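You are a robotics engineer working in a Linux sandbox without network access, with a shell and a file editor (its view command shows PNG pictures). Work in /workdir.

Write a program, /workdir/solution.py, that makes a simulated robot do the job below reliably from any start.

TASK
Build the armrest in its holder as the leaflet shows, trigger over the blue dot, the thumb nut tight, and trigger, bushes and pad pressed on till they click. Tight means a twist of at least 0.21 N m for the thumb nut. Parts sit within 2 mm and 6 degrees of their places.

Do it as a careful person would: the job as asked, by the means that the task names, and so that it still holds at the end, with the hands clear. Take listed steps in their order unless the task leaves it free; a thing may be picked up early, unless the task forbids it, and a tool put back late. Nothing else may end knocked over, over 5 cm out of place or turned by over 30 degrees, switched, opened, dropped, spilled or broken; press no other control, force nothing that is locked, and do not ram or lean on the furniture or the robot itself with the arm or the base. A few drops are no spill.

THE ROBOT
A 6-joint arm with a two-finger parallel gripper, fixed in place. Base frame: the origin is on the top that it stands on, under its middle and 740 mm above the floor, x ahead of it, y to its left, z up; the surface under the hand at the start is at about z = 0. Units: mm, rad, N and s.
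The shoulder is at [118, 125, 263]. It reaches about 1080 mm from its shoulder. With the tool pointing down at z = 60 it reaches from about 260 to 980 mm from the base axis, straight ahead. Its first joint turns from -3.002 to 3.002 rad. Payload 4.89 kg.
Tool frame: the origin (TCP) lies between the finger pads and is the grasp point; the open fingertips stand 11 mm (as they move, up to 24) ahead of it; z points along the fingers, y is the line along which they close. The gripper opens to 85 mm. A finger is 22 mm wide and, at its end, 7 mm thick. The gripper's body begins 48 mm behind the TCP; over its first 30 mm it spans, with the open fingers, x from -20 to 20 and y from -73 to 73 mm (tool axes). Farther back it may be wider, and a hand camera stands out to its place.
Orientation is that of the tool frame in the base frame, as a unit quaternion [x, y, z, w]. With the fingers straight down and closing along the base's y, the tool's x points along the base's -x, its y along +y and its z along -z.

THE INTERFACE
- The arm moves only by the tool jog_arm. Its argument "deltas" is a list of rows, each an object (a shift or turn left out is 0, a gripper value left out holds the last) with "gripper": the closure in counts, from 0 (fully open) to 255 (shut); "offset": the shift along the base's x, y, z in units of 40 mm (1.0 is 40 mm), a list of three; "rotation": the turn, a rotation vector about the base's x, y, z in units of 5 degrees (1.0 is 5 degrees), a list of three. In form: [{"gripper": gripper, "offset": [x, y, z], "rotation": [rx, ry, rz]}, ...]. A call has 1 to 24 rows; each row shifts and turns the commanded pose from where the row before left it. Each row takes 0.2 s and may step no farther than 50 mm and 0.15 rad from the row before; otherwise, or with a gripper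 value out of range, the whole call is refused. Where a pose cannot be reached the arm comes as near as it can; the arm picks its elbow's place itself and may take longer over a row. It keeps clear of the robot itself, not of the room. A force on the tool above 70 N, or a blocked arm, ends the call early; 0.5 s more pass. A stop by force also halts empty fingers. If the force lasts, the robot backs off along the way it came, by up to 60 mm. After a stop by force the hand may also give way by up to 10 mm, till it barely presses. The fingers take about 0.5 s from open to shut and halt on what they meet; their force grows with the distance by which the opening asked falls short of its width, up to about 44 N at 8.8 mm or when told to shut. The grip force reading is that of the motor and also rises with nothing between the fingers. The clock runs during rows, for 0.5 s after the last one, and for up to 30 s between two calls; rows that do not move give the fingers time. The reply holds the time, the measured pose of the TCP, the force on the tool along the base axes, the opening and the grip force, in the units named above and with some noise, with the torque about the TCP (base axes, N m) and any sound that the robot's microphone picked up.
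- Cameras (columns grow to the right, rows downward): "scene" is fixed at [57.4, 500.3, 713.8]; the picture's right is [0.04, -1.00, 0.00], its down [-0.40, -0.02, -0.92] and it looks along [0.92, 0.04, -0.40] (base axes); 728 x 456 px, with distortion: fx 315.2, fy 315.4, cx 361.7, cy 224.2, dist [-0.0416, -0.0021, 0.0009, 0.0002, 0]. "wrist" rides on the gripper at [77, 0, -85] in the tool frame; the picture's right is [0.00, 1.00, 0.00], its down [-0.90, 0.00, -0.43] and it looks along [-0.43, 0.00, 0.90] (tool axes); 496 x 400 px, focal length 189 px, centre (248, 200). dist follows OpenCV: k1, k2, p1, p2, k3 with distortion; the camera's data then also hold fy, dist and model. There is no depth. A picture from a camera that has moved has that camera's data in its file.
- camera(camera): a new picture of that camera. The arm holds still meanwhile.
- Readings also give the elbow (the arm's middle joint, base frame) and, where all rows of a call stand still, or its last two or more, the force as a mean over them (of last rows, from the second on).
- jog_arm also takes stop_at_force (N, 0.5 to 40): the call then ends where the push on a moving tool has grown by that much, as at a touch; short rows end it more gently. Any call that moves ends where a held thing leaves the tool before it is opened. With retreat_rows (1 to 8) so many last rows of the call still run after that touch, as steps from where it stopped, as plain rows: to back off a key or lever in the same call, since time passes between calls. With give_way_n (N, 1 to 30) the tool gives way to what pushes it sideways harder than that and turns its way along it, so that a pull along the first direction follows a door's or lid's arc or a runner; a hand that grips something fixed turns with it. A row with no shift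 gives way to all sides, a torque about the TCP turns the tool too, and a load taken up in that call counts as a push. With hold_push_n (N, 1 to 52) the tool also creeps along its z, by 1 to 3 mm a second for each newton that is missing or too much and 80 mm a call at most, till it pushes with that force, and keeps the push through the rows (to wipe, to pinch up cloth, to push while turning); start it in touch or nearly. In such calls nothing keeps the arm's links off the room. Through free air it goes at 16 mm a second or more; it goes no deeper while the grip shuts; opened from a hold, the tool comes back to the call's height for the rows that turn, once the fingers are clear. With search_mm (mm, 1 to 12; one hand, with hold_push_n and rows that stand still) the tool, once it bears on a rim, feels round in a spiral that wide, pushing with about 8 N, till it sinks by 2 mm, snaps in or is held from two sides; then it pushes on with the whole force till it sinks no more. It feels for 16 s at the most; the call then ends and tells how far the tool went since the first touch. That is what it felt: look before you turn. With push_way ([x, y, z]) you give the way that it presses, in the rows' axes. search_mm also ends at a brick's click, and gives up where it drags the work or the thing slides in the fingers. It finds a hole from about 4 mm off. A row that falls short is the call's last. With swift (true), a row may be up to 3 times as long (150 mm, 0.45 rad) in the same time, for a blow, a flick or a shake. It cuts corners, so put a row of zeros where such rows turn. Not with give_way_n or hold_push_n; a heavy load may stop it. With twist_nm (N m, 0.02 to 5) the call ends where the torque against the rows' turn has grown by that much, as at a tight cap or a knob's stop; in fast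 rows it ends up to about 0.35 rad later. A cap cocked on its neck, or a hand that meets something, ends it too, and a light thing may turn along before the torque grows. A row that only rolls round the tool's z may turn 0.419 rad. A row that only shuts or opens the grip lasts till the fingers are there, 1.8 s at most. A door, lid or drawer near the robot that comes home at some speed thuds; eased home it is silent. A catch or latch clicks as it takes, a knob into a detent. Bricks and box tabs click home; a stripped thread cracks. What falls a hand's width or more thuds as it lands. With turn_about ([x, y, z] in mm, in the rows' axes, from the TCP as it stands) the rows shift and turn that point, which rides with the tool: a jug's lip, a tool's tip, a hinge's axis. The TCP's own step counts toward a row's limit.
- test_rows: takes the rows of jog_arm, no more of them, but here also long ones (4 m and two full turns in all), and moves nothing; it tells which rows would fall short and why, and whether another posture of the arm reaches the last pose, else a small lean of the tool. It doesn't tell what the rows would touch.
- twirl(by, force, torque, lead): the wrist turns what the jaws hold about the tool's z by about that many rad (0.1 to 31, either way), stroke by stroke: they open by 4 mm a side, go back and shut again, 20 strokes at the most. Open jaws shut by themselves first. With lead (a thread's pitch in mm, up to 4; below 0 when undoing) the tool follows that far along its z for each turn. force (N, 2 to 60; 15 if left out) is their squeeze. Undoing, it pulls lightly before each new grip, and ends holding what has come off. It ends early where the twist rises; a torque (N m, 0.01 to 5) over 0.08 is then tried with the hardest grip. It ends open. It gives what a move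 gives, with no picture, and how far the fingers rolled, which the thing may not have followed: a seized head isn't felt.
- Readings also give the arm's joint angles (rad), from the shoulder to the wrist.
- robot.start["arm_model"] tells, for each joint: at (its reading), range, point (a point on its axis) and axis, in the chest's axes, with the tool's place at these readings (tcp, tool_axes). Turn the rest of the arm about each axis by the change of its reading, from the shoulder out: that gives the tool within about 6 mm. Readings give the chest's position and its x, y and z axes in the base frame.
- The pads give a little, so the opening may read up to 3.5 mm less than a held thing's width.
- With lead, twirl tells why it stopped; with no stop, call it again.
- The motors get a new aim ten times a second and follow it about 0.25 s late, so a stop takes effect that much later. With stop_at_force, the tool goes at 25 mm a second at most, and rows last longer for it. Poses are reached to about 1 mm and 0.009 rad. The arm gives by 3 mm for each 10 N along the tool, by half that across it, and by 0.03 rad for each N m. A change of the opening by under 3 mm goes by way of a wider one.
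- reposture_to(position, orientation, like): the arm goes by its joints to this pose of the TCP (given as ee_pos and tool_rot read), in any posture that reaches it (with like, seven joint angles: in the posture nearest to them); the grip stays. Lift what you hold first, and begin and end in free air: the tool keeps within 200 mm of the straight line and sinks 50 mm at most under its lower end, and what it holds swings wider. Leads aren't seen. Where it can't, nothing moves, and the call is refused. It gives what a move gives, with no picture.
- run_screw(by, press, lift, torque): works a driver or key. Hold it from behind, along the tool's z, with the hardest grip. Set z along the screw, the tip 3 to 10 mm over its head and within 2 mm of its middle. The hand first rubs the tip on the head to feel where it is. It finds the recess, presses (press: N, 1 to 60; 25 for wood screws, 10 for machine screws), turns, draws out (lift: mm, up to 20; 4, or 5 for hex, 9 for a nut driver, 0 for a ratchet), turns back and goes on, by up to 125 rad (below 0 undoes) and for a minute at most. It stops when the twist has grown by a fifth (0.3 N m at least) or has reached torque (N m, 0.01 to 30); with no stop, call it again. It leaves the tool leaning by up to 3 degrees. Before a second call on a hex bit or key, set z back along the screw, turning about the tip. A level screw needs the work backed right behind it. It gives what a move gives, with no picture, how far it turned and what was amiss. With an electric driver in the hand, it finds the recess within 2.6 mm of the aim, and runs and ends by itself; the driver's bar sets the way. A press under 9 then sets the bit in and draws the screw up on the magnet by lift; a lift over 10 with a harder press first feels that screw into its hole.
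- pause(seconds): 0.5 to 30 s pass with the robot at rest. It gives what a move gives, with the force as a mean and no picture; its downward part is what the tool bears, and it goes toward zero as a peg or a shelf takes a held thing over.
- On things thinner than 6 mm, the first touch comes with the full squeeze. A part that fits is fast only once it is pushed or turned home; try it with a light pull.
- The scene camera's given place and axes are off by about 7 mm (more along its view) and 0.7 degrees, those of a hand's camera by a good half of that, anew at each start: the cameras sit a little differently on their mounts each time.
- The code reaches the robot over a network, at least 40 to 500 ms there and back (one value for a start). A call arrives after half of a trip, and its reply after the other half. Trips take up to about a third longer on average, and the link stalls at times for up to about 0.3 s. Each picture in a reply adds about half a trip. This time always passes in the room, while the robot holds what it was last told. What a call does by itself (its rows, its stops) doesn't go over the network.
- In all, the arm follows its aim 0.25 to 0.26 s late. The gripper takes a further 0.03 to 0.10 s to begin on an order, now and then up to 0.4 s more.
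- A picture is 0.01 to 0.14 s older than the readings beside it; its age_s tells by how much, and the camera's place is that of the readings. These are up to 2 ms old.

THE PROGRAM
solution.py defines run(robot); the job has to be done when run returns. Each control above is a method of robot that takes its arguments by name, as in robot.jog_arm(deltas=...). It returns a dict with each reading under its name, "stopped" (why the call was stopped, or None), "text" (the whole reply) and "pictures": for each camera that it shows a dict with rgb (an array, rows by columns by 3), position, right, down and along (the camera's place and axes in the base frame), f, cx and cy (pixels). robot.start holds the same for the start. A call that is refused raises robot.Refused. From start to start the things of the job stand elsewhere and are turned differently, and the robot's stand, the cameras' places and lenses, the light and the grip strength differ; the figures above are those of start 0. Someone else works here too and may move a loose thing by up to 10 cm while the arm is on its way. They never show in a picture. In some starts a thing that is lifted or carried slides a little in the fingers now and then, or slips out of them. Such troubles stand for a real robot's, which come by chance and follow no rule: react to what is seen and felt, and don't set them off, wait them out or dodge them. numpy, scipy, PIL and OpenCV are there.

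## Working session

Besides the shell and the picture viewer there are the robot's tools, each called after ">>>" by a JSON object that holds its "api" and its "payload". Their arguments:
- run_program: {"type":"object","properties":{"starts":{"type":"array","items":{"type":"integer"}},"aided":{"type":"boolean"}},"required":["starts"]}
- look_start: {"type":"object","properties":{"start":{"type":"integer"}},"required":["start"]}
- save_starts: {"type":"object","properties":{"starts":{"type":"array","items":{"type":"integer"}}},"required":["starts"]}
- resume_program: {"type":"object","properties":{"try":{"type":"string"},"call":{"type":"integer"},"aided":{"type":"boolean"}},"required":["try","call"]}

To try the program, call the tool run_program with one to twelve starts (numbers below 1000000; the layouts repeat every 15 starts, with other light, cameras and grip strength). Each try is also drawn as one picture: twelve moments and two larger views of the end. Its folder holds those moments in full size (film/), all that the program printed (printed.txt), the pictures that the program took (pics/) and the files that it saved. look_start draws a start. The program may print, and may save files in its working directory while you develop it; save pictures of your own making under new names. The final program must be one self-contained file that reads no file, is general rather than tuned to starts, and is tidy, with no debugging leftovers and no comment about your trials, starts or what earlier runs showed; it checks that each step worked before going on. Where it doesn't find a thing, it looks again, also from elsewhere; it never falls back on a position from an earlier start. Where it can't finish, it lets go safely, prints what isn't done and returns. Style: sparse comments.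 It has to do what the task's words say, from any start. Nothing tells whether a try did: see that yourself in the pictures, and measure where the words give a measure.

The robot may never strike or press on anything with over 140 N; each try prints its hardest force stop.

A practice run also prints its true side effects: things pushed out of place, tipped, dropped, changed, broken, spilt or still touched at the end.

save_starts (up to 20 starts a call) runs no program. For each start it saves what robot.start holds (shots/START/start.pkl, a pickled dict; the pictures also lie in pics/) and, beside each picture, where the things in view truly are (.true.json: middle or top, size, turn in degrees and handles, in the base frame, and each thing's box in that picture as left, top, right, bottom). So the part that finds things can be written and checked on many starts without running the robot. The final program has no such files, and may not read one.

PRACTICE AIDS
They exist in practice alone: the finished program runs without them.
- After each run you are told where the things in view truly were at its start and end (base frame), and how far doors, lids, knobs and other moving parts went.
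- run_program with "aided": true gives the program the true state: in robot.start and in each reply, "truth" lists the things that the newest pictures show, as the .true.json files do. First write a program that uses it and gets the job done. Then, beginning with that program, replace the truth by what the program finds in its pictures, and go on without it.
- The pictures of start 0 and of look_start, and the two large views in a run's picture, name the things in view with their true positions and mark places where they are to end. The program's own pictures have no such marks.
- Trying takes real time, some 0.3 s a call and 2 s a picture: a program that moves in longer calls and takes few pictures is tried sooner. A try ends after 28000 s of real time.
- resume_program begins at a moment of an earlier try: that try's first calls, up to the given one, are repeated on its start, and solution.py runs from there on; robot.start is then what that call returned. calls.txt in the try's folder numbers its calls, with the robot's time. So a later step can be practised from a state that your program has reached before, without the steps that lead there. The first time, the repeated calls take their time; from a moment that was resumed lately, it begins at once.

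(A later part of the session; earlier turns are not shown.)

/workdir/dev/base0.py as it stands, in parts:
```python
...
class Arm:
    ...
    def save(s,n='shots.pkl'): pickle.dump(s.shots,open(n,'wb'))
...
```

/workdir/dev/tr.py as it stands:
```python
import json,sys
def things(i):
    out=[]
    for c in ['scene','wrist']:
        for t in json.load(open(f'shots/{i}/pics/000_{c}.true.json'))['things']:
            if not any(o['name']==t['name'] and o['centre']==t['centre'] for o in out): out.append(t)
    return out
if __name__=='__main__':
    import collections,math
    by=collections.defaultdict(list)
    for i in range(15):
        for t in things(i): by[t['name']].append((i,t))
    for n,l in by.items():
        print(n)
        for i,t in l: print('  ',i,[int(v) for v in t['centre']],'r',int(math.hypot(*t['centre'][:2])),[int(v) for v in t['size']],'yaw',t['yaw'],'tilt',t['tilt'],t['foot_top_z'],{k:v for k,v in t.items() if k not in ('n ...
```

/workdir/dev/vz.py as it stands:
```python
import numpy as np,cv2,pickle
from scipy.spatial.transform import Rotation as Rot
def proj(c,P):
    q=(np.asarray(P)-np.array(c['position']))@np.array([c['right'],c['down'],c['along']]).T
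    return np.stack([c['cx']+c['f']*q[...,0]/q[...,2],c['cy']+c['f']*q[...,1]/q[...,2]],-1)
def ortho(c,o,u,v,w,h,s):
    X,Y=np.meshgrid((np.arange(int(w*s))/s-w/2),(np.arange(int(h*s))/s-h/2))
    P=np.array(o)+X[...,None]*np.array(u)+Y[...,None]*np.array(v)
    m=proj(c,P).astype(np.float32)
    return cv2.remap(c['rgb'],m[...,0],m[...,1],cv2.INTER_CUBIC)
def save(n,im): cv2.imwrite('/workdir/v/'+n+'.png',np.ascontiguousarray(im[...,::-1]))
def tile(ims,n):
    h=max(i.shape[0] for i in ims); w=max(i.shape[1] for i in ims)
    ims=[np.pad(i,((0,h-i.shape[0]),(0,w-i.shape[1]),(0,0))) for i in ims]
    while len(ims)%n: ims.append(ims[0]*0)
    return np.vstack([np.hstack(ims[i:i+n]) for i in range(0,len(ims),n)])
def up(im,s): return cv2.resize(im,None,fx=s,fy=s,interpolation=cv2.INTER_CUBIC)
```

```bash
cd /workdir; python3 dev/tr.py | cut -c1-130; ls runs v | head -100
```

```text
armrest column
   0 [901, -75, 60] r 904 [46, 21, 120] yaw 26.0 tilt 0 [0.0, 120.0] 
   1 [865, -39, 60] r 865 [46, 21, 120] yaw 6.0 tilt 0 [0.0, 120.0] 
   2 [810, 75, 11] r 813 [46, 21, 120] yaw 86.0 tilt 90 [0.0, 21.0] 
   3 [770, 138, 72] r 782 [46, 21, 120] yaw 152.0 tilt 0 [12.0, 132.0] 
   4 [821, -634, 60] r 1037 [46, 21, 120] yaw -104.0 tilt 0 [0.0, 120.0] 
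   5 [480, -241, 60] r 537 [46, 21, 120] yaw 35.0 tilt 0 [0.0, 120.0] 
   6 [967, 56, 11] r 968 [46, 21, 120] yaw 17.0 tilt 90 [0.0, 21.0] 
   7 [819, -277, 72] r 864 [46, 21, 120] yaw -148.0 tilt 0 [12.0, 132.0] 
   8 [842, 360, 72] r 915 [46, 21, 120] yaw 50.0 tilt 0 [12.0, 132.0] 
   9 [856, -43, 60] r 857 [46, 21, 120] yaw -119.0 tilt 0 [0.0, 120.0] 
   10 [1088, 96, 72] r 1092 [46, 21, 120] yaw 7.0 tilt 0 [12.0, 132.0] 
   11 [420, 49, 72] r 422 [46, 21, 120] yaw 140.0 tilt 0 [12.0, 132.0] 
   12 [1097, 166, 72] r 1109 [46, 21, 120] yaw 85.0 tilt 0 [12.0, 132.0] 
   13 [803, 78, 60] r 806 [46, 21, 120] yaw -130.0 tilt 0 [0.0, 120.0] 
   14 [1120, 115, 72] r 1125 [46, 21, 120] yaw 75.0 tilt 0 [12.0, 132.0] 
armrest sleeve
   0 [1112, 74, 68] r 1114 [137, 44, 112] yaw -68.0 tilt 0 [12.0, 124.0] 
   1 [1067, 175, 56] r 1081 [137, 44, 112] yaw 171.0 tilt 0 [0.0, 112.0] 
   2 [908, 149, 69] r 920 [137, 44, 112] yaw -158.0 tilt 5 [7.0, 130.0] 
   3 [930, 196, 68] r 950 [137, 44, 112] yaw 66.0 tilt 0 [12.0, 124.0] 
   4 [681, -458, 56] r 820 [137, 44, 112] yaw -2.0 tilt 0 [0.0, 112.0] 
   5 [441, -20, 68] r 441 [137, 44, 112] yaw 59.0 tilt 0 [12.0, 124.0] 
   6 [1065, 170, 68] r 1078 [137, 44, 112] yaw 148.0 tilt 0 [12.0, 124.0] 
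   7 [703, -420, 56] r 818 [137, 44, 112] yaw 156.0 tilt 0 [0.0, 112.0] 
   8 [880, 251, 68] r 915 [137, 44, 112] yaw -145.0 tilt 0 [12.0, 124.0] 
   9 [1052, -147, 68] r 1062 [137, 44, 112] yaw 137.0 tilt 0 [12.0, 124.0] 
   10 [856, 142, 56] r 867 [137, 44, 112] yaw 4.0 tilt 0 [0.0, 112.0] 
   11 [451, -192, 56] r 490 [137, 44, 112] yaw 54.0 tilt 0 [0.0, 112.0] 
   12 [810, 91, 56] r 815 [137, 44, 112] yaw 55.0 tilt 0 [0.0, 112.0] 
   13 [1121, 136, 68] r 1129 [137, 44, 112] yaw -78.0 tilt 0 [12.0, 124.0] 
   14 [1098, -95, 68] r 1102 [137, 44, 112] yaw 95.0 tilt 0 [12.0, 124.0] 
ball plunger
   0 [732, 157, 8] r 748 [12, 12, 15] yaw 80.0 tilt 76 [-3.0, 18.0] 
   0 [724, 32, 20] r 724 [12, 12, 15] yaw -9.0 tilt 0 [12.0, 27.0] 
   1 [691, -123, 8] r 701 [12, 12, 15] yaw -6.0 tilt 0 [0.0, 15.0] 
   1 [462, 156, 8] r 487 [12, 12, 15] yaw -121.0 tilt 0 [0.0, 15.0] 
   2 [718, 108, 8] r 726 [12, 12, 15] yaw 42.0 tilt 0 [0.0, 15.0] 
   2 [684, 202, 8] r 713 [12, 12, 15] yaw -35.0 tilt 0 [0.0, 15.0] 
   3 [547, 100, 16] r 556 [12, 12, 15] yaw 140.0 tilt 0 [8.0, 23.0] 
   3 [491, 96, 16] r 500 [12, 12, 15] yaw 115.0 tilt 0 [8.0, 23.0] 
   4 [361, -244, 8] r 435 [12, 12, 15] yaw 72.0 tilt 0 [0.0, 15.0] 
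   5 [395, -742, 20] r 840 [12, 12, 15] yaw 135.0 tilt 0 [12.0, 27.0] 
   5 [422, -311, 8] r 524 [12, 12, 15] yaw 88.0 tilt 0 [0.0, 15.0] 
   6 [714, -19, 8] r 714 [12, 12, 15] yaw 103.0 tilt 0 [0.0, 15.0] 
   6 [772, 290, 8] r 824 [12, 12, 15] yaw 159.0 tilt 0 [0.0, 15.0] 
   7 [217, -379, 20] r 436 [12, 12, 15] yaw -62.0 tilt 0 [12.0, 27.0] 
   7 [530, -364, 8] r 642 [12, 12, 15] yaw 13.0 tilt 0 [0.0, 15.0] 
   8 [364, -259, 8] r 446 [12, 12, 15] yaw 115.0 tilt 0 [0.0, 15.0] 
   8 [587, -155, 8] r 607 [12, 12, 15] yaw 115.0 tilt 0 [0.0, 15.0] 
   9 [643, 117, 20] r 653 [12, 12, 15] yaw -17.0 tilt 0 [12.0, 27.0] 
   10 [725, -125, 8] r 735 [12, 12, 15] yaw -13.0 tilt 0 [0.0, 15.0] 
   11 [220, -475, 8] r 523 [12, 12, 15] yaw 88.0 tilt 0 [0.0, 15.0] 
   11 [458, -687, 20] r 825 [12, 12, 15] yaw -52.0 tilt 0 [12.0, 27.0] 
   12 [555, -21, 20] r 555 [12, 12, 15] yaw -61.0 tilt 0 [12.0, 27.0] 
   12 [790, -1, 8] r 790 [12, 12, 15] yaw 172.0 tilt 0 [0.0, 15.0] 
   13 [547, 75, 20] r 552 [12, 12, 15] yaw 171.0 tilt 0 [12.0, 27.0] 
   13 [626, 79, 20] r 630 [12, 12, 15] yaw -110.0 tilt 0 [12.0, 27.0] 
   14 [730, 123, 8] r 740 [12, 12, 15] yaw 81.0 tilt 0 [0.0, 15.0] 
   14 [814, -22, 8] r 814 [12, 12, 15] yaw 4.0 tilt 0 [0.0, 15.0] 
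glide ring
   0 [504, 111, 26] r 516 [36, 34, 4] yaw -176.0 tilt 0 [24.0, 28.0] 
   1 [480, 95, 26] r 489 [36, 34, 4] yaw -180.0 tilt 0 [24.0, 28.0] 
   2 [448, 93, 26] r 457 [36, 34, 4] yaw -171.0 tilt 0 [24.0, 28.0] 
   3 [329, -139, 26] r 357 [36, 34, 4] yaw -140.0 tilt 0 [24.0, 28.0] 
   4 [528, -72, 26] r 532 [36, 34, 4] yaw 139.0 tilt 0 [24.0, 28.0] 
   5 [292, -727, 26] r 783 [36, 34, 4] yaw -85.0 tilt 0 [24.0, 28.0] 
   6 [473, 157, 26] r 498 [36, 34, 4] yaw 174.0 tilt 0 [24.0, 28.0] 
   7 [170, -260, 26] r 310 [36, 34, 4] yaw -180.0 tilt 0 [24.0, 28.0] 
   8 [323, -153, 26] r 357 [36, 34, 4] yaw -130.0 tilt 0 [24.0, 28.0] 
   9 [473, 124, 26] r 488 [36, 34, 4] yaw 167.0 tilt 0 [24.0, 28.0] 
   10 [468, 7, 26] r 468 [36, 34, 4] yaw -177.0 tilt 0 [24.0, 28.0] 
   11 [327, -663, 26] r 739 [36, 34, 4] yaw -89.0 tilt 0 [24.0, 28.0] 
   12 [497, 172, 26] r 525 [36, 34, 4] yaw 178.0 tilt 0 [24.0, 28.0] 
   13 [499, 214, 26] r 542 [36, 34, 4] yaw 175.0 tilt 0 [24.0, 28.0] 
   14 [446, 56, 26] r 449 [36, 34, 4] yaw 179.0 tilt 0 [24.0, 28.0] 
swivel plate
   0 [722, -80, 17] r 726 [130, 44, 18] yaw -176.0 tilt 24 [0.0, 34.0] 
   1 [394, 15, 16] r 394 [130, 44, 18] yaw 154.0 tilt 6 [0.0, 32.0] 
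   2 [790, -83, 9] r 794 [130, 44, 18] yaw -173.0 tilt 0 [0.0, 18.0] 
   3 [586, 56, 9] r 588 [130, 44, 18] yaw -141.0 tilt 0 [0.0, 18.0] 
   4 [648, -77, 15] r 652 [130, 44, 18] yaw -61.0 tilt 8 [0.0, 30.0] 
   5 [445, -492, 20] r 663 [130, 44, 18] yaw 95.0 tilt 10 [0.0, 40.0] 
   6 [677, 225, 16] r 713 [130, 44, 18] yaw -88.0 tilt 6 [0.0, 32.0] 
   7 [428, -398, 9] r 584 [130, 44, 18] yaw 108.0 tilt 0 [0.0, 18.0] 
   8 [650, 19, 9] r 650 [130, 44, 18] yaw -61.0 tilt 0 [0.0, 18.0] 
   9 [437, -58, 21] r 440 [130, 44, 18] yaw 137.0 tilt 0 [12.0, 30.0] 
   10 [877, -75, 9] r 880 [130, 44, 18] yaw -96.0 tilt 0 [0.0, 18.0] 
   11 [513, -475, 21] r 699 [130, 44, 18] yaw 120.0 tilt 0 [12.0, 30.0] 
   12 [660, 268, 9] r 712 [130, 44, 18] yaw -60.0 tilt 0 [0.0, 18.0] 
   13 [911, 49, 9] r 912 [130, 44, 18] yaw 83.0 tilt 0 [0.0, 18.0] 
   14 [532, -101, 33] r 541 [130, 44, 18] yaw 179.0 tilt 0 [24.0, 42.0] 
steel washer
   0 [689, 49, 25] r 690 [24, 23, 2] yaw -176.0 tilt 0 [24.0, 27.0] 
   1 [660, 20, 25] r 660 [24, 23, 2] yaw -180.0 tilt 0 [24.0, 27.0] 
   2 [637, 48, 25] r 638 [24, 23, 2] yaw -171.0 tilt 0 [24.0, 27.0] 
   3 [515, -81, 25] r 521 [24, 23, 2] yaw -140.0 tilt 0 [24.0, 27.0] 
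   4 [615, -247, 25] r 662 [24, 23, 2] yaw 139.0 tilt 0 [24.0, 27.0] 
   5 [351, -541, 25] r 644 [24, 23, 2] yaw -85.0 tilt 0 [24.0, 27.0] 
   6 [645, 65, 25] r 648 [24, 23, 2] yaw 174.0 tilt 0 [24.0, 27.0] 
   7 [350, -335, 25] r 484 [24, 23, 2] yaw -180.0 tilt 0 [24.0, 27.0] 
   8 [495, -63, 25] r 498 [24, 23, 2] yaw -130.0 tilt 0 [24.0, 27.0] 
   9 [632, 11, 25] r 632 [24, 23, 2] yaw 167.0 tilt 0 [24.0, 27.0] 
   10 [652, -58, 25] r 654 [24, 23, 2] yaw -177.0 tilt 0 [24.0, 27.0] 
   11 [398, -481, 25] r 624 [24, 23, 2] yaw -89.0 tilt 0 [24.0, 27.0] 
   12 [674, 91, 25] r 680 [24, 23, 2] yaw 178.0 tilt 0 [24.0, 27.0] 
   13 [672, 124, 25] r 683 [24, 23, 2] yaw 175.0 tilt 0 [24.0, 27.0] 
   14 [624, -24, 25] r 624 [24, 23, 2] yaw 179.0 tilt 0 [24.0, 27.0] 
height trigger
   0 [603, 164, 22] r 624 [18, 24, 43] yaw -91.0 tilt 0 [0.0, 43.0] 
   1 [720, 35, 8] r 720 [18, 24, 43] yaw 80.0 tilt 85 [-3.0, 19.0] 
   2 [545, -54, 34] r 547 [18, 24, 43] yaw -23.0 tilt 0 [12.0, 55.0] 
   3 [573, 260, 22] r 629 [18, 24, 43] yaw -82.0 tilt 0 [0.0, 43.0] 
   4 [464, -184, 34] r 499 [18, 24, 43] yaw -172.0 tilt 0 [12.0, 55.0] 
   5 [541, -622, 22] r 824 [18, 24, 43] yaw 144.0 tilt 0 [0.0, 43.0] 
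   6 [459, 250, 22] r 522 [18, 24, 43] yaw 10.0 tilt 0 [0.0, 43.0] 
   7 [398, -197, 22] r 444 [18, 24, 43] yaw 15.0 tilt 0 [0.0, 43.0] 
   8 [277, -33, 22] r 278 [18, 24, 43] yaw 30.0 tilt 0 [0.0, 43.0] 
   9 [769, -22, 22] r 769 [18, 24, 43] yaw 165.0 tilt 0 [0.0, 43.0] 
   10 [430, -78, 22] r 437 [18, 24, 43] yaw 170.0 tilt 0 [0.0, 43.0] 
   11 [362, -329, 22] r 489 [18, 24, 43] yaw -16.0 tilt 0 [0.0, 43.0] 
   12 [612, 138, 34] r 627 [18, 24, 43] yaw -180.0 tilt 0 [12.0, 55.0] 
   13 [450, 231, 22] r 505 [18, 24, 43] yaw 37.0 tilt 0 [0.0, 43.0] 
   14 [888, -77, 22] r 891 [18, 24, 43] yaw -151.0 tilt 0 [0.0, 43.0] 
thumb nut
   0 [731, 216, 13] r 762 [28, 27, 12] yaw -147.0 tilt 90 [-6.0, 32.0] 
   1 [573, 150, 6] r 592 [28, 27, 12] yaw -124.0 tilt 0 [0.0, 12.0] 
   2 [754, 153, 14] r 769 [28, 27, 12] yaw 81.0 tilt 0 [8.0, 20.0] 
   3 [563, -145, 18] r 581 [28, 27, 12] yaw 145.0 tilt 0 [12.0, 24.0] 
   4 [856, -390, 6] r 940 [28, 27, 12] yaw 85.0 tilt 0 [0.0, 12.0] 
   5 [331, -343, 14] r 476 [28, 27, 12] yaw 43.0 tilt 0 [8.0, 20.0] 
   6 [828, 2, 6] r 828 [28, 27, 12] yaw 13.0 tilt 0 [0.0, 12.0] 
   7 [594, -312, 6] r 670 [28, 27, 12] yaw 109.0 tilt 0 [0.0, 12.0] 
   8 [406, 92, 6] r 416 [28, 27, 12] yaw -102.0 tilt 0 [0.0, 12.0] 
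   9 [556, -24, 18] r 556 [28, 27, 12] yaw 69.0 tilt 0 [12.0, 24.0] 
   10 [754, 7, 11] r 754 [28, 27, 12] yaw -96.0 tilt 21 [0.0, 22.0] 
   11 [417, -737, 6] r 846 [28, 27, 12] yaw -152.0 tilt 0 [0.0, 12.0] 
   13 [910, 212, 12] r 934 [28, 27, 12] yaw -33.0 tilt 30 [-3.0, 27.0] 
   14 [508, -175, 6] r 537 [28, 27, 12] yaw 162.0 tilt 0 [0.0, 12.0] 
pad bush
   0 [498, -84, 20] r 505 [30, 30, 16] yaw -13.0 tilt 0 [12.0, 28.0] 
   0 [687, 221, 8] r 721 [30, 30, 16] yaw 150.0 tilt 0 [0.0, 16.0] 
   1 [497, -91, 20] r 505 [30, 30, 16] yaw -38.0 tilt 0 [12.0, 28.0] 
   1 [720, -72, 8] r 723 [30, 30, 16] yaw 115.0 tilt 0 [0.0, 16.0] 
   2 [488, 211, 8] r 531 [30, 30, 16] yaw -2.0 tilt 0 [0.0, 16.0] 
   2 [730, 45, 8] r 731 [30, 30, 16] yaw -127.0 tilt 0 [0.0, 16.0] 
   3 [394, -269, 20] r 477 [30, 30, 16] yaw 29.0 tilt 0 [12.0, 28.0] 
   3 [213, -125, 8] r 246 [30, 30, 16] yaw 49.0 tilt 0 [0.0, 16.0] 
   4 [557, -511, 8] r 755 [30, 30, 16] yaw 120.0 tilt 0 [0.0, 16.0] 
   4 [548, -171, 20] r 574 [30, 30, 16] yaw 129.0 tilt 0 [12.0, 28.0] 
   5 [473, -723, 20] r 863 [30, 30, 16] yaw 173.0 tilt 0 [12.0, 28.0] 
   5 [202, -500, 8] r 539 [30, 30, 16] yaw 123.0 tilt 0 [0.0, 16.0] 
   6 [807, 133, 8] r 817 [30, 30, 16] yaw -29.0 tilt 0 [0.0, 16.0] 
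   6 [527, 54, 20] r 529 [30, 30, 16] yaw -119.0 tilt 0 [12.0, 28.0] 
   7 [418, -256, 8] r 490 [30, 30, 16] yaw 164.0 tilt 0 [0.0, 16.0] 
   7 [314, -227, 20] r 387 [30, 30, 16] yaw 57.0 tilt 0 [12.0, 28.0] 
   8 [363, -121, 23] r 382 [30, 30, 16] yaw -119.0 tilt 10 [11.0, 34.0] 
   8 [411, -283, 16] r 499 [30, 30, 16] yaw -7.0 tilt 39 [-4.0, 35.0] 
   9 [862, 18, 16] r 862 [30, 30, 16] yaw -151.0 tilt 0 [8.0, 24.0] 
   9 [630, -193, 8] r 658 [30, 30, 16] yaw -133.0 tilt 0 [0.0, 16.0] 
   10 [394, -23, 8] r 394 [30, 30, 16] yaw 165.0 tilt 0 [0.0, 16.0] 
   10 [621, 115, 8] r 631 [30, 30, 16] yaw -154.0 tilt 0 [0.0, 16.0] 
   11 [283, -626, 15] r 686 [30, 30, 16] yaw -16.0 tilt 38 [-2.0, 33.0] 
   11 [294, -401, 16] r 497 [30, 30, 16] yaw -53.0 tilt 0 [8.0, 24.0] 
   12 [494, 296, 8] r 575 [30, 30, 16] yaw -73.0 tilt 0 [0.0, 16.0] 
   12 [505, 224, 8] r 552 [30, 30, 16] yaw 172.0 tilt 0 [0.0, 16.0] 
   13 [734, 180, 8] r 755 [30, 30, 16] yaw -121.0 tilt 0 [0.0, 16.0] 
   13 [576, 263, 8] r 633 [30, 30, 16] yaw -104.0 tilt 0 [0.0, 16.0] 
   14 [578, 137, 8] r 594 [30, 30, 16] yaw -136.0 tilt 0 [0.0, 16.0] 
   14 [577, -161, 8] r 599 [30, 30, 16] yaw 18.0 tilt 0 [0.0, 16.0] 
soft arm pad
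   0 [909, 195, 24] r 929 [220, 56, 29] yaw -75.0 tilt 10 [-1.0, 49.0] 
   1 [1080, -23, 27] r 1080 [220, 56, 29] yaw -61.0 tilt 0 [12.0, 41.0] 
   2 [1077, 294, 23] r 1116 [220, 56, 29] yaw -41.0 tilt 6 [-1.0, 47.0] 
   3 [709, 329, 23] r 781 [220, 56, 29] yaw 170.0 tilt 5 [-1.0, 46.0] 
   4 [1012, -412, 23] r 1092 [220, 56, 29] yaw 69.0 tilt 4 [0.0, 46.0] 
   5 [270, -184, 27] r 326 [220, 56, 29] yaw 103.0 tilt 0 [12.0, 41.0] 
   6 [1012, 414, 23] r 1093 [220, 56, 29] yaw 66.0 tilt 5 [-1.0, 47.0] 
   7 [818, -118, 23] r 826 [220, 56, 29] yaw 46.0 tilt 6 [-1.0, 47.0] 
   8 [672, 366, 21] r 765 [220, 56, 29] yaw 51.0 tilt 11 [0.0, 43.0] 
   9 [1035, 149, 15] r 1045 [220, 56, 29] yaw -166.0 tilt 0 [0.0, 29.0] 
   10 [1031, 225, 24] r 1055 [220, 56, 29] yaw 101.0 tilt 5 [0.0, 48.0] 
   11 [312, 42, 27] r 314 [220, 56, 29] yaw -86.0 tilt 0 [12.0, 41.0] 
   12 [1038, 311, 21] r 1083 [220, 56, 29] yaw -163.0 tilt 8 [0.0, 43.0] 
   13 [811, 331, 19] r 875 [220, 56, 29] yaw -178.0 tilt 9 [0.0, 37.0] 
   14 [1005, 125, 26] r 1012 [220, 56, 29] yaw -114.0 tilt 6 [-1.0, 52.0] 
leaflet
   0 [788, -231, 133] r 821 [420, 193, 265] yaw -180.0 tilt 0 [0.0, 265.0] 
   3 [751, -197, 133] r 776 [420, 193, 265] yaw -135.0 tilt 0 [0.0, 265.0] 
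   4 [430, -588, 133] r 728 [420, 193, 265] yaw 133.0 tilt 0 [0.0, 265.0] 
   5 [662, -314, 133] r 732 [420, 193, 265] yaw -92.0 tilt 0 [0.0, 265.0] 
   10 [785, -325, 133] r 849 [420, 193, 265] yaw 177.0 tilt 0 [0.0, 265.0] 
   11 [679, -340, 133] r 759 [420, 193, 265] yaw -90.0 tilt 0 [0.0, 265.0] 
small parts board
   0 [600, 38, 15] r 601 [250, 230, 29] yaw -176.0 tilt 0 [0.0, 29.0] 
   1 [570, 15, 15] r 570 [250, 230, 29] yaw -180.0 tilt 0 [0.0, 29.0] 
   2 [549, 28, 15] r 549 [250, 230, 29] yaw -171.0 tilt 0 [0.0, 29.0] 
   3 [449, -143, 15] r 471 [250, 230, 29] yaw -140.0 tilt 0 [0.0, 29.0] 
   6 [555, 69, 15] r 559 [250, 230, 29] yaw 174.0 tilt 0 [0.0, 29.0] 
   9 [543, 26, 15] r 543 [250, 230, 29] yaw 167.0 tilt 0 [0.0, 29.0] 
   10 [563, -68, 15] r 567 [250, 230, 29] yaw -177.0 tilt 0 [0.0, 29.0] 
   11 [405, -571, 15] r 700 [250, 230, 29] yaw -89.0 tilt 0 [0.0, 29.0] 
   12 [584, 89, 15] r 590 [250, 230, 29] yaw 178.0 tilt 0 [0.0, 29.0] 
grease tin
   0 [370, -230, 36] r 435 [89, 89, 72] yaw 180.0 tilt 0 [0.0, 72.0] 
   2 [370, -230, 36] r 435 [89, 89, 72] yaw 180.0 tilt 0 [0.0, 72.0] 
   3 [495, -467, 36] r 680 [89, 89, 72] yaw -135.0 tilt 0 [0.0, 72.0] 
   4 [170, -353, 36] r 391 [89, 89, 72] yaw 135.0 tilt 0 [0.0, 72.0] 
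   9 [370, -330, 36] r 495 [89, 89, 72] yaw 180.0 tilt 0 [0.0, 72.0] 
   13 [420, -130, 36] r 439 [89, 89, 72] yaw 180.0 tilt 0 [0.0, 72.0] 
sleeve board
   5 [363, -100, 19] r 376 [250, 220, 37] yaw -90.0 tilt 0 [0.0, 37.0] 
   7 [809, -265, 19] r 851 [250, 220, 37] yaw -177.0 tilt 0 [0.0, 37.0] 
spares carton
   5 [680, 100, 35] r 687 [140, 100, 70] yaw -86.0 tilt 0 [0.0, 70.0] 
runs:
002_start0
003_start0
004_start0
005_start5
005_start7
006_start12

v:
a.png
b.png
```

View /workdir/start0/pics/000_scene.png

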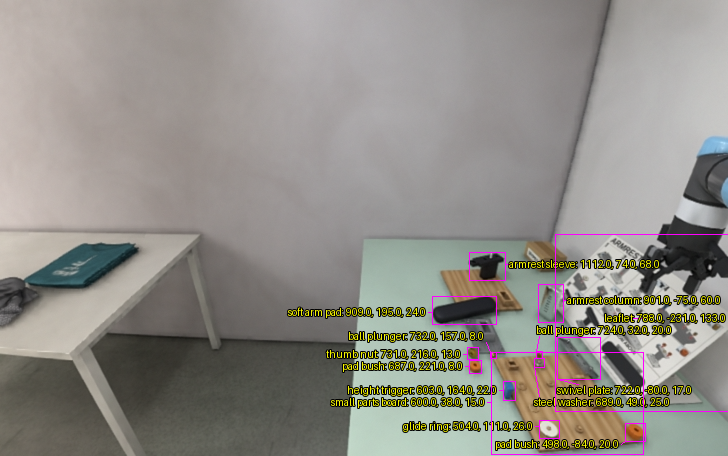

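```bash
cd /workdir; python3 - <<'E'
import pickle,sys
sys.path.insert(0,'dev')
from vz import *
S=pickle.load(open('runs/004_start0/shots.pkl','rb'))
print(len(S), S[0].keys())
save('a',tile([s['rgb'] for s in S[:6]],3))
E
cat dev/base0.py; cat runs/005_start7/calls.txt | head -5; ls runs/005_start7 runs/005_start7/pics | head -20
```

```text
7 dict_keys(['position', 'right', 'down', 'along', 'f', 'cx', 'cy', 'age_s', 'rgb', 'p', 'R', 'width', 'truth'])
import numpy as np, time, os, pickle
from scipy.spatial.transform import Rotation as Rot
CAM_P=np.array([77.,0,-85]); CAM_R=np.array([[0,1,0],[-0.9027,0,-0.4305],[-0.4305,0,0.9027]]).T
def unit(v):
    v=np.array(v,float); return v/np.linalg.norm(v)
class Arm:
    def __init__(s,robot):
        s.r=robot; s.take(robot.start); s.g=0; s.shots=[]
    def take(s,o):
        s.o=o; s.p=np.array(o['ee_pos'],float); s.R=Rot.from_quat(o['tool_rot']).as_matrix(); return o
    def rows(s,p0,R0,p1,R1,step=45,ang=0.14,g=None):
        d=np.array(p1)-p0; w=Rot.from_matrix(R1@R0.T).as_rotvec()
        n=int(max(1,np.ceil(np.linalg.norm(d)/step),np.ceil(np.linalg.norm(w)/ang)))
        return [dict(gripper=s.g if g is None else g,offset=list(d/n/40),rotation=list(np.degrees(w/n)/5)) for _ in range(n)]
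    def go(s,p,R=None,step=45,ang=0.14,**k):
        R=s.R if R is None else R
        rows=s.rows(s.p,s.R,p,R,step,ang)
        for i in range(0,len(rows),24):
            o=s.take(s.r.jog_arm(deltas=rows[i:i+24],**k))
            if o['stopped']: print('stopped',o['stopped']); break
        return o
    def grip(s,g,n=1):
        s.g=g; return s.take(s.r.jog_arm(deltas=[dict(gripper=g)]*n))
    def pic(s,cam='wrist'):
        o=s.r.camera(camera=cam); s.lastcam=o; d=dict(o['pictures'][cam]); d['p']=s.p; d['R']=s.R; d['width']=s.o['width']; d['truth']=o.get('truth'); s.shots.append(d); return d
    def save(s,n='shots.pkl'): pickle.dump(s.shots,open(n,'wb'))
def campose(pos,along,down):
    z=unit(along); y=unit(np.array(down)-z*(z@down)); x=np.cross(y,z)
    R=np.array([x,y,z]).T@CAM_R.T
    return np.array(pos)-R@CAM_P,R
def rx(a): return Rot.from_rotvec([a,0,0]).as_matrix()
def ry(a): return Rot.from_rotvec([0,a,0]).as_matrix()
def rz(a): return Rot.from_rotvec([0,0,a]).as_matrix()
R0=np.diag([-1.,1,-1])
def ik(p,R):
    w=np.array(p)-242*R[:,2]-[60,0,263]
    r=np.hypot(w[0],w[1])
    if r<150: return None
    q1=np.arctan2(w[1],w[0])-np.arcsin(134/r)
    M=rz(-q1)@R; z=M[:,2]
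    d=np.arcsin(np.clip(-z[1],-1,1)); a=np.arctan2(-z[0],-z[2])
    N=(ry(a)@rx(-d)@R0).T@M; q7=np.arctan2(N[1,0],N[0,0])
    u=np.sqrt(r*r-134**2)-100*np.cos(a); v=w[2]+100*np.sin(a)
    c=(u*u+v*v-425**2-392**2)/(2*425*392)
    if abs(c)>0.995: return None
    q4=np.arccos(c); q2=np.arctan2(u,v)-np.arctan2(392*np.sin(q4),425+392*c)
    return np.array([q1,q2,q4,q2+q4-a,d+np.pi/2,q7])
def fk(q):
    q1,q2,q4,q5,q6,q7=q; a=q2+q4-q5
    R=rz(q1)@ry(a)@rx(np.pi/2-q6)@R0@rz(q7)
    w=np.array([425*np.sin(q2)+392*np.sin(q2+q4)+100*np.cos(a),134,425*np.cos(q2)+392*np.cos(q2+q4)-100*np.sin(a)])
    return rz(q1)@w+[60,0,263]+242*R[:,2],R
def goj(a,p,R):
    q0=ik(a.p,a.R); q1=ik(p,R); rows=[]; P,Q=a.p,a.R
    n=int(np.ceil(max(np.abs(q1-q0).max()/0.12,np.linalg.norm(p-a.p)/35,1)))
    for i in range(1,n+1):
        P1,Q1=fk(q0+(q1-q0)*i/n); rows+=a.rows(P,Q,P1,Q1); P,Q=P1,Q1
    rows+=[dict(gripper=a.g)]*2
    for i in range(0,len(rows),24):
        o=a.take(a.r.jog_arm(deltas=rows[i:i+24]))
        if o['stopped']: print('stopped',o['stopped']); break
1 0.8 s jog_arm
2 1.6 s jog_arm
3 7.0 s jog_arm
4 7.7 s jog_arm
5 9.5 s jog_arm
runs/005_start7:
calls.txt
film
film.png
pics
printed.txt
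shots.pkl
solution.py

runs/005_start7/pics:
000_scene.json
000_scene.png
000_wrist.json
000_wrist.png
008_wrist.json
008_wrist.png
014_wrist.json
014_wrist.png
020_wrist.json
020_wrist.png
```

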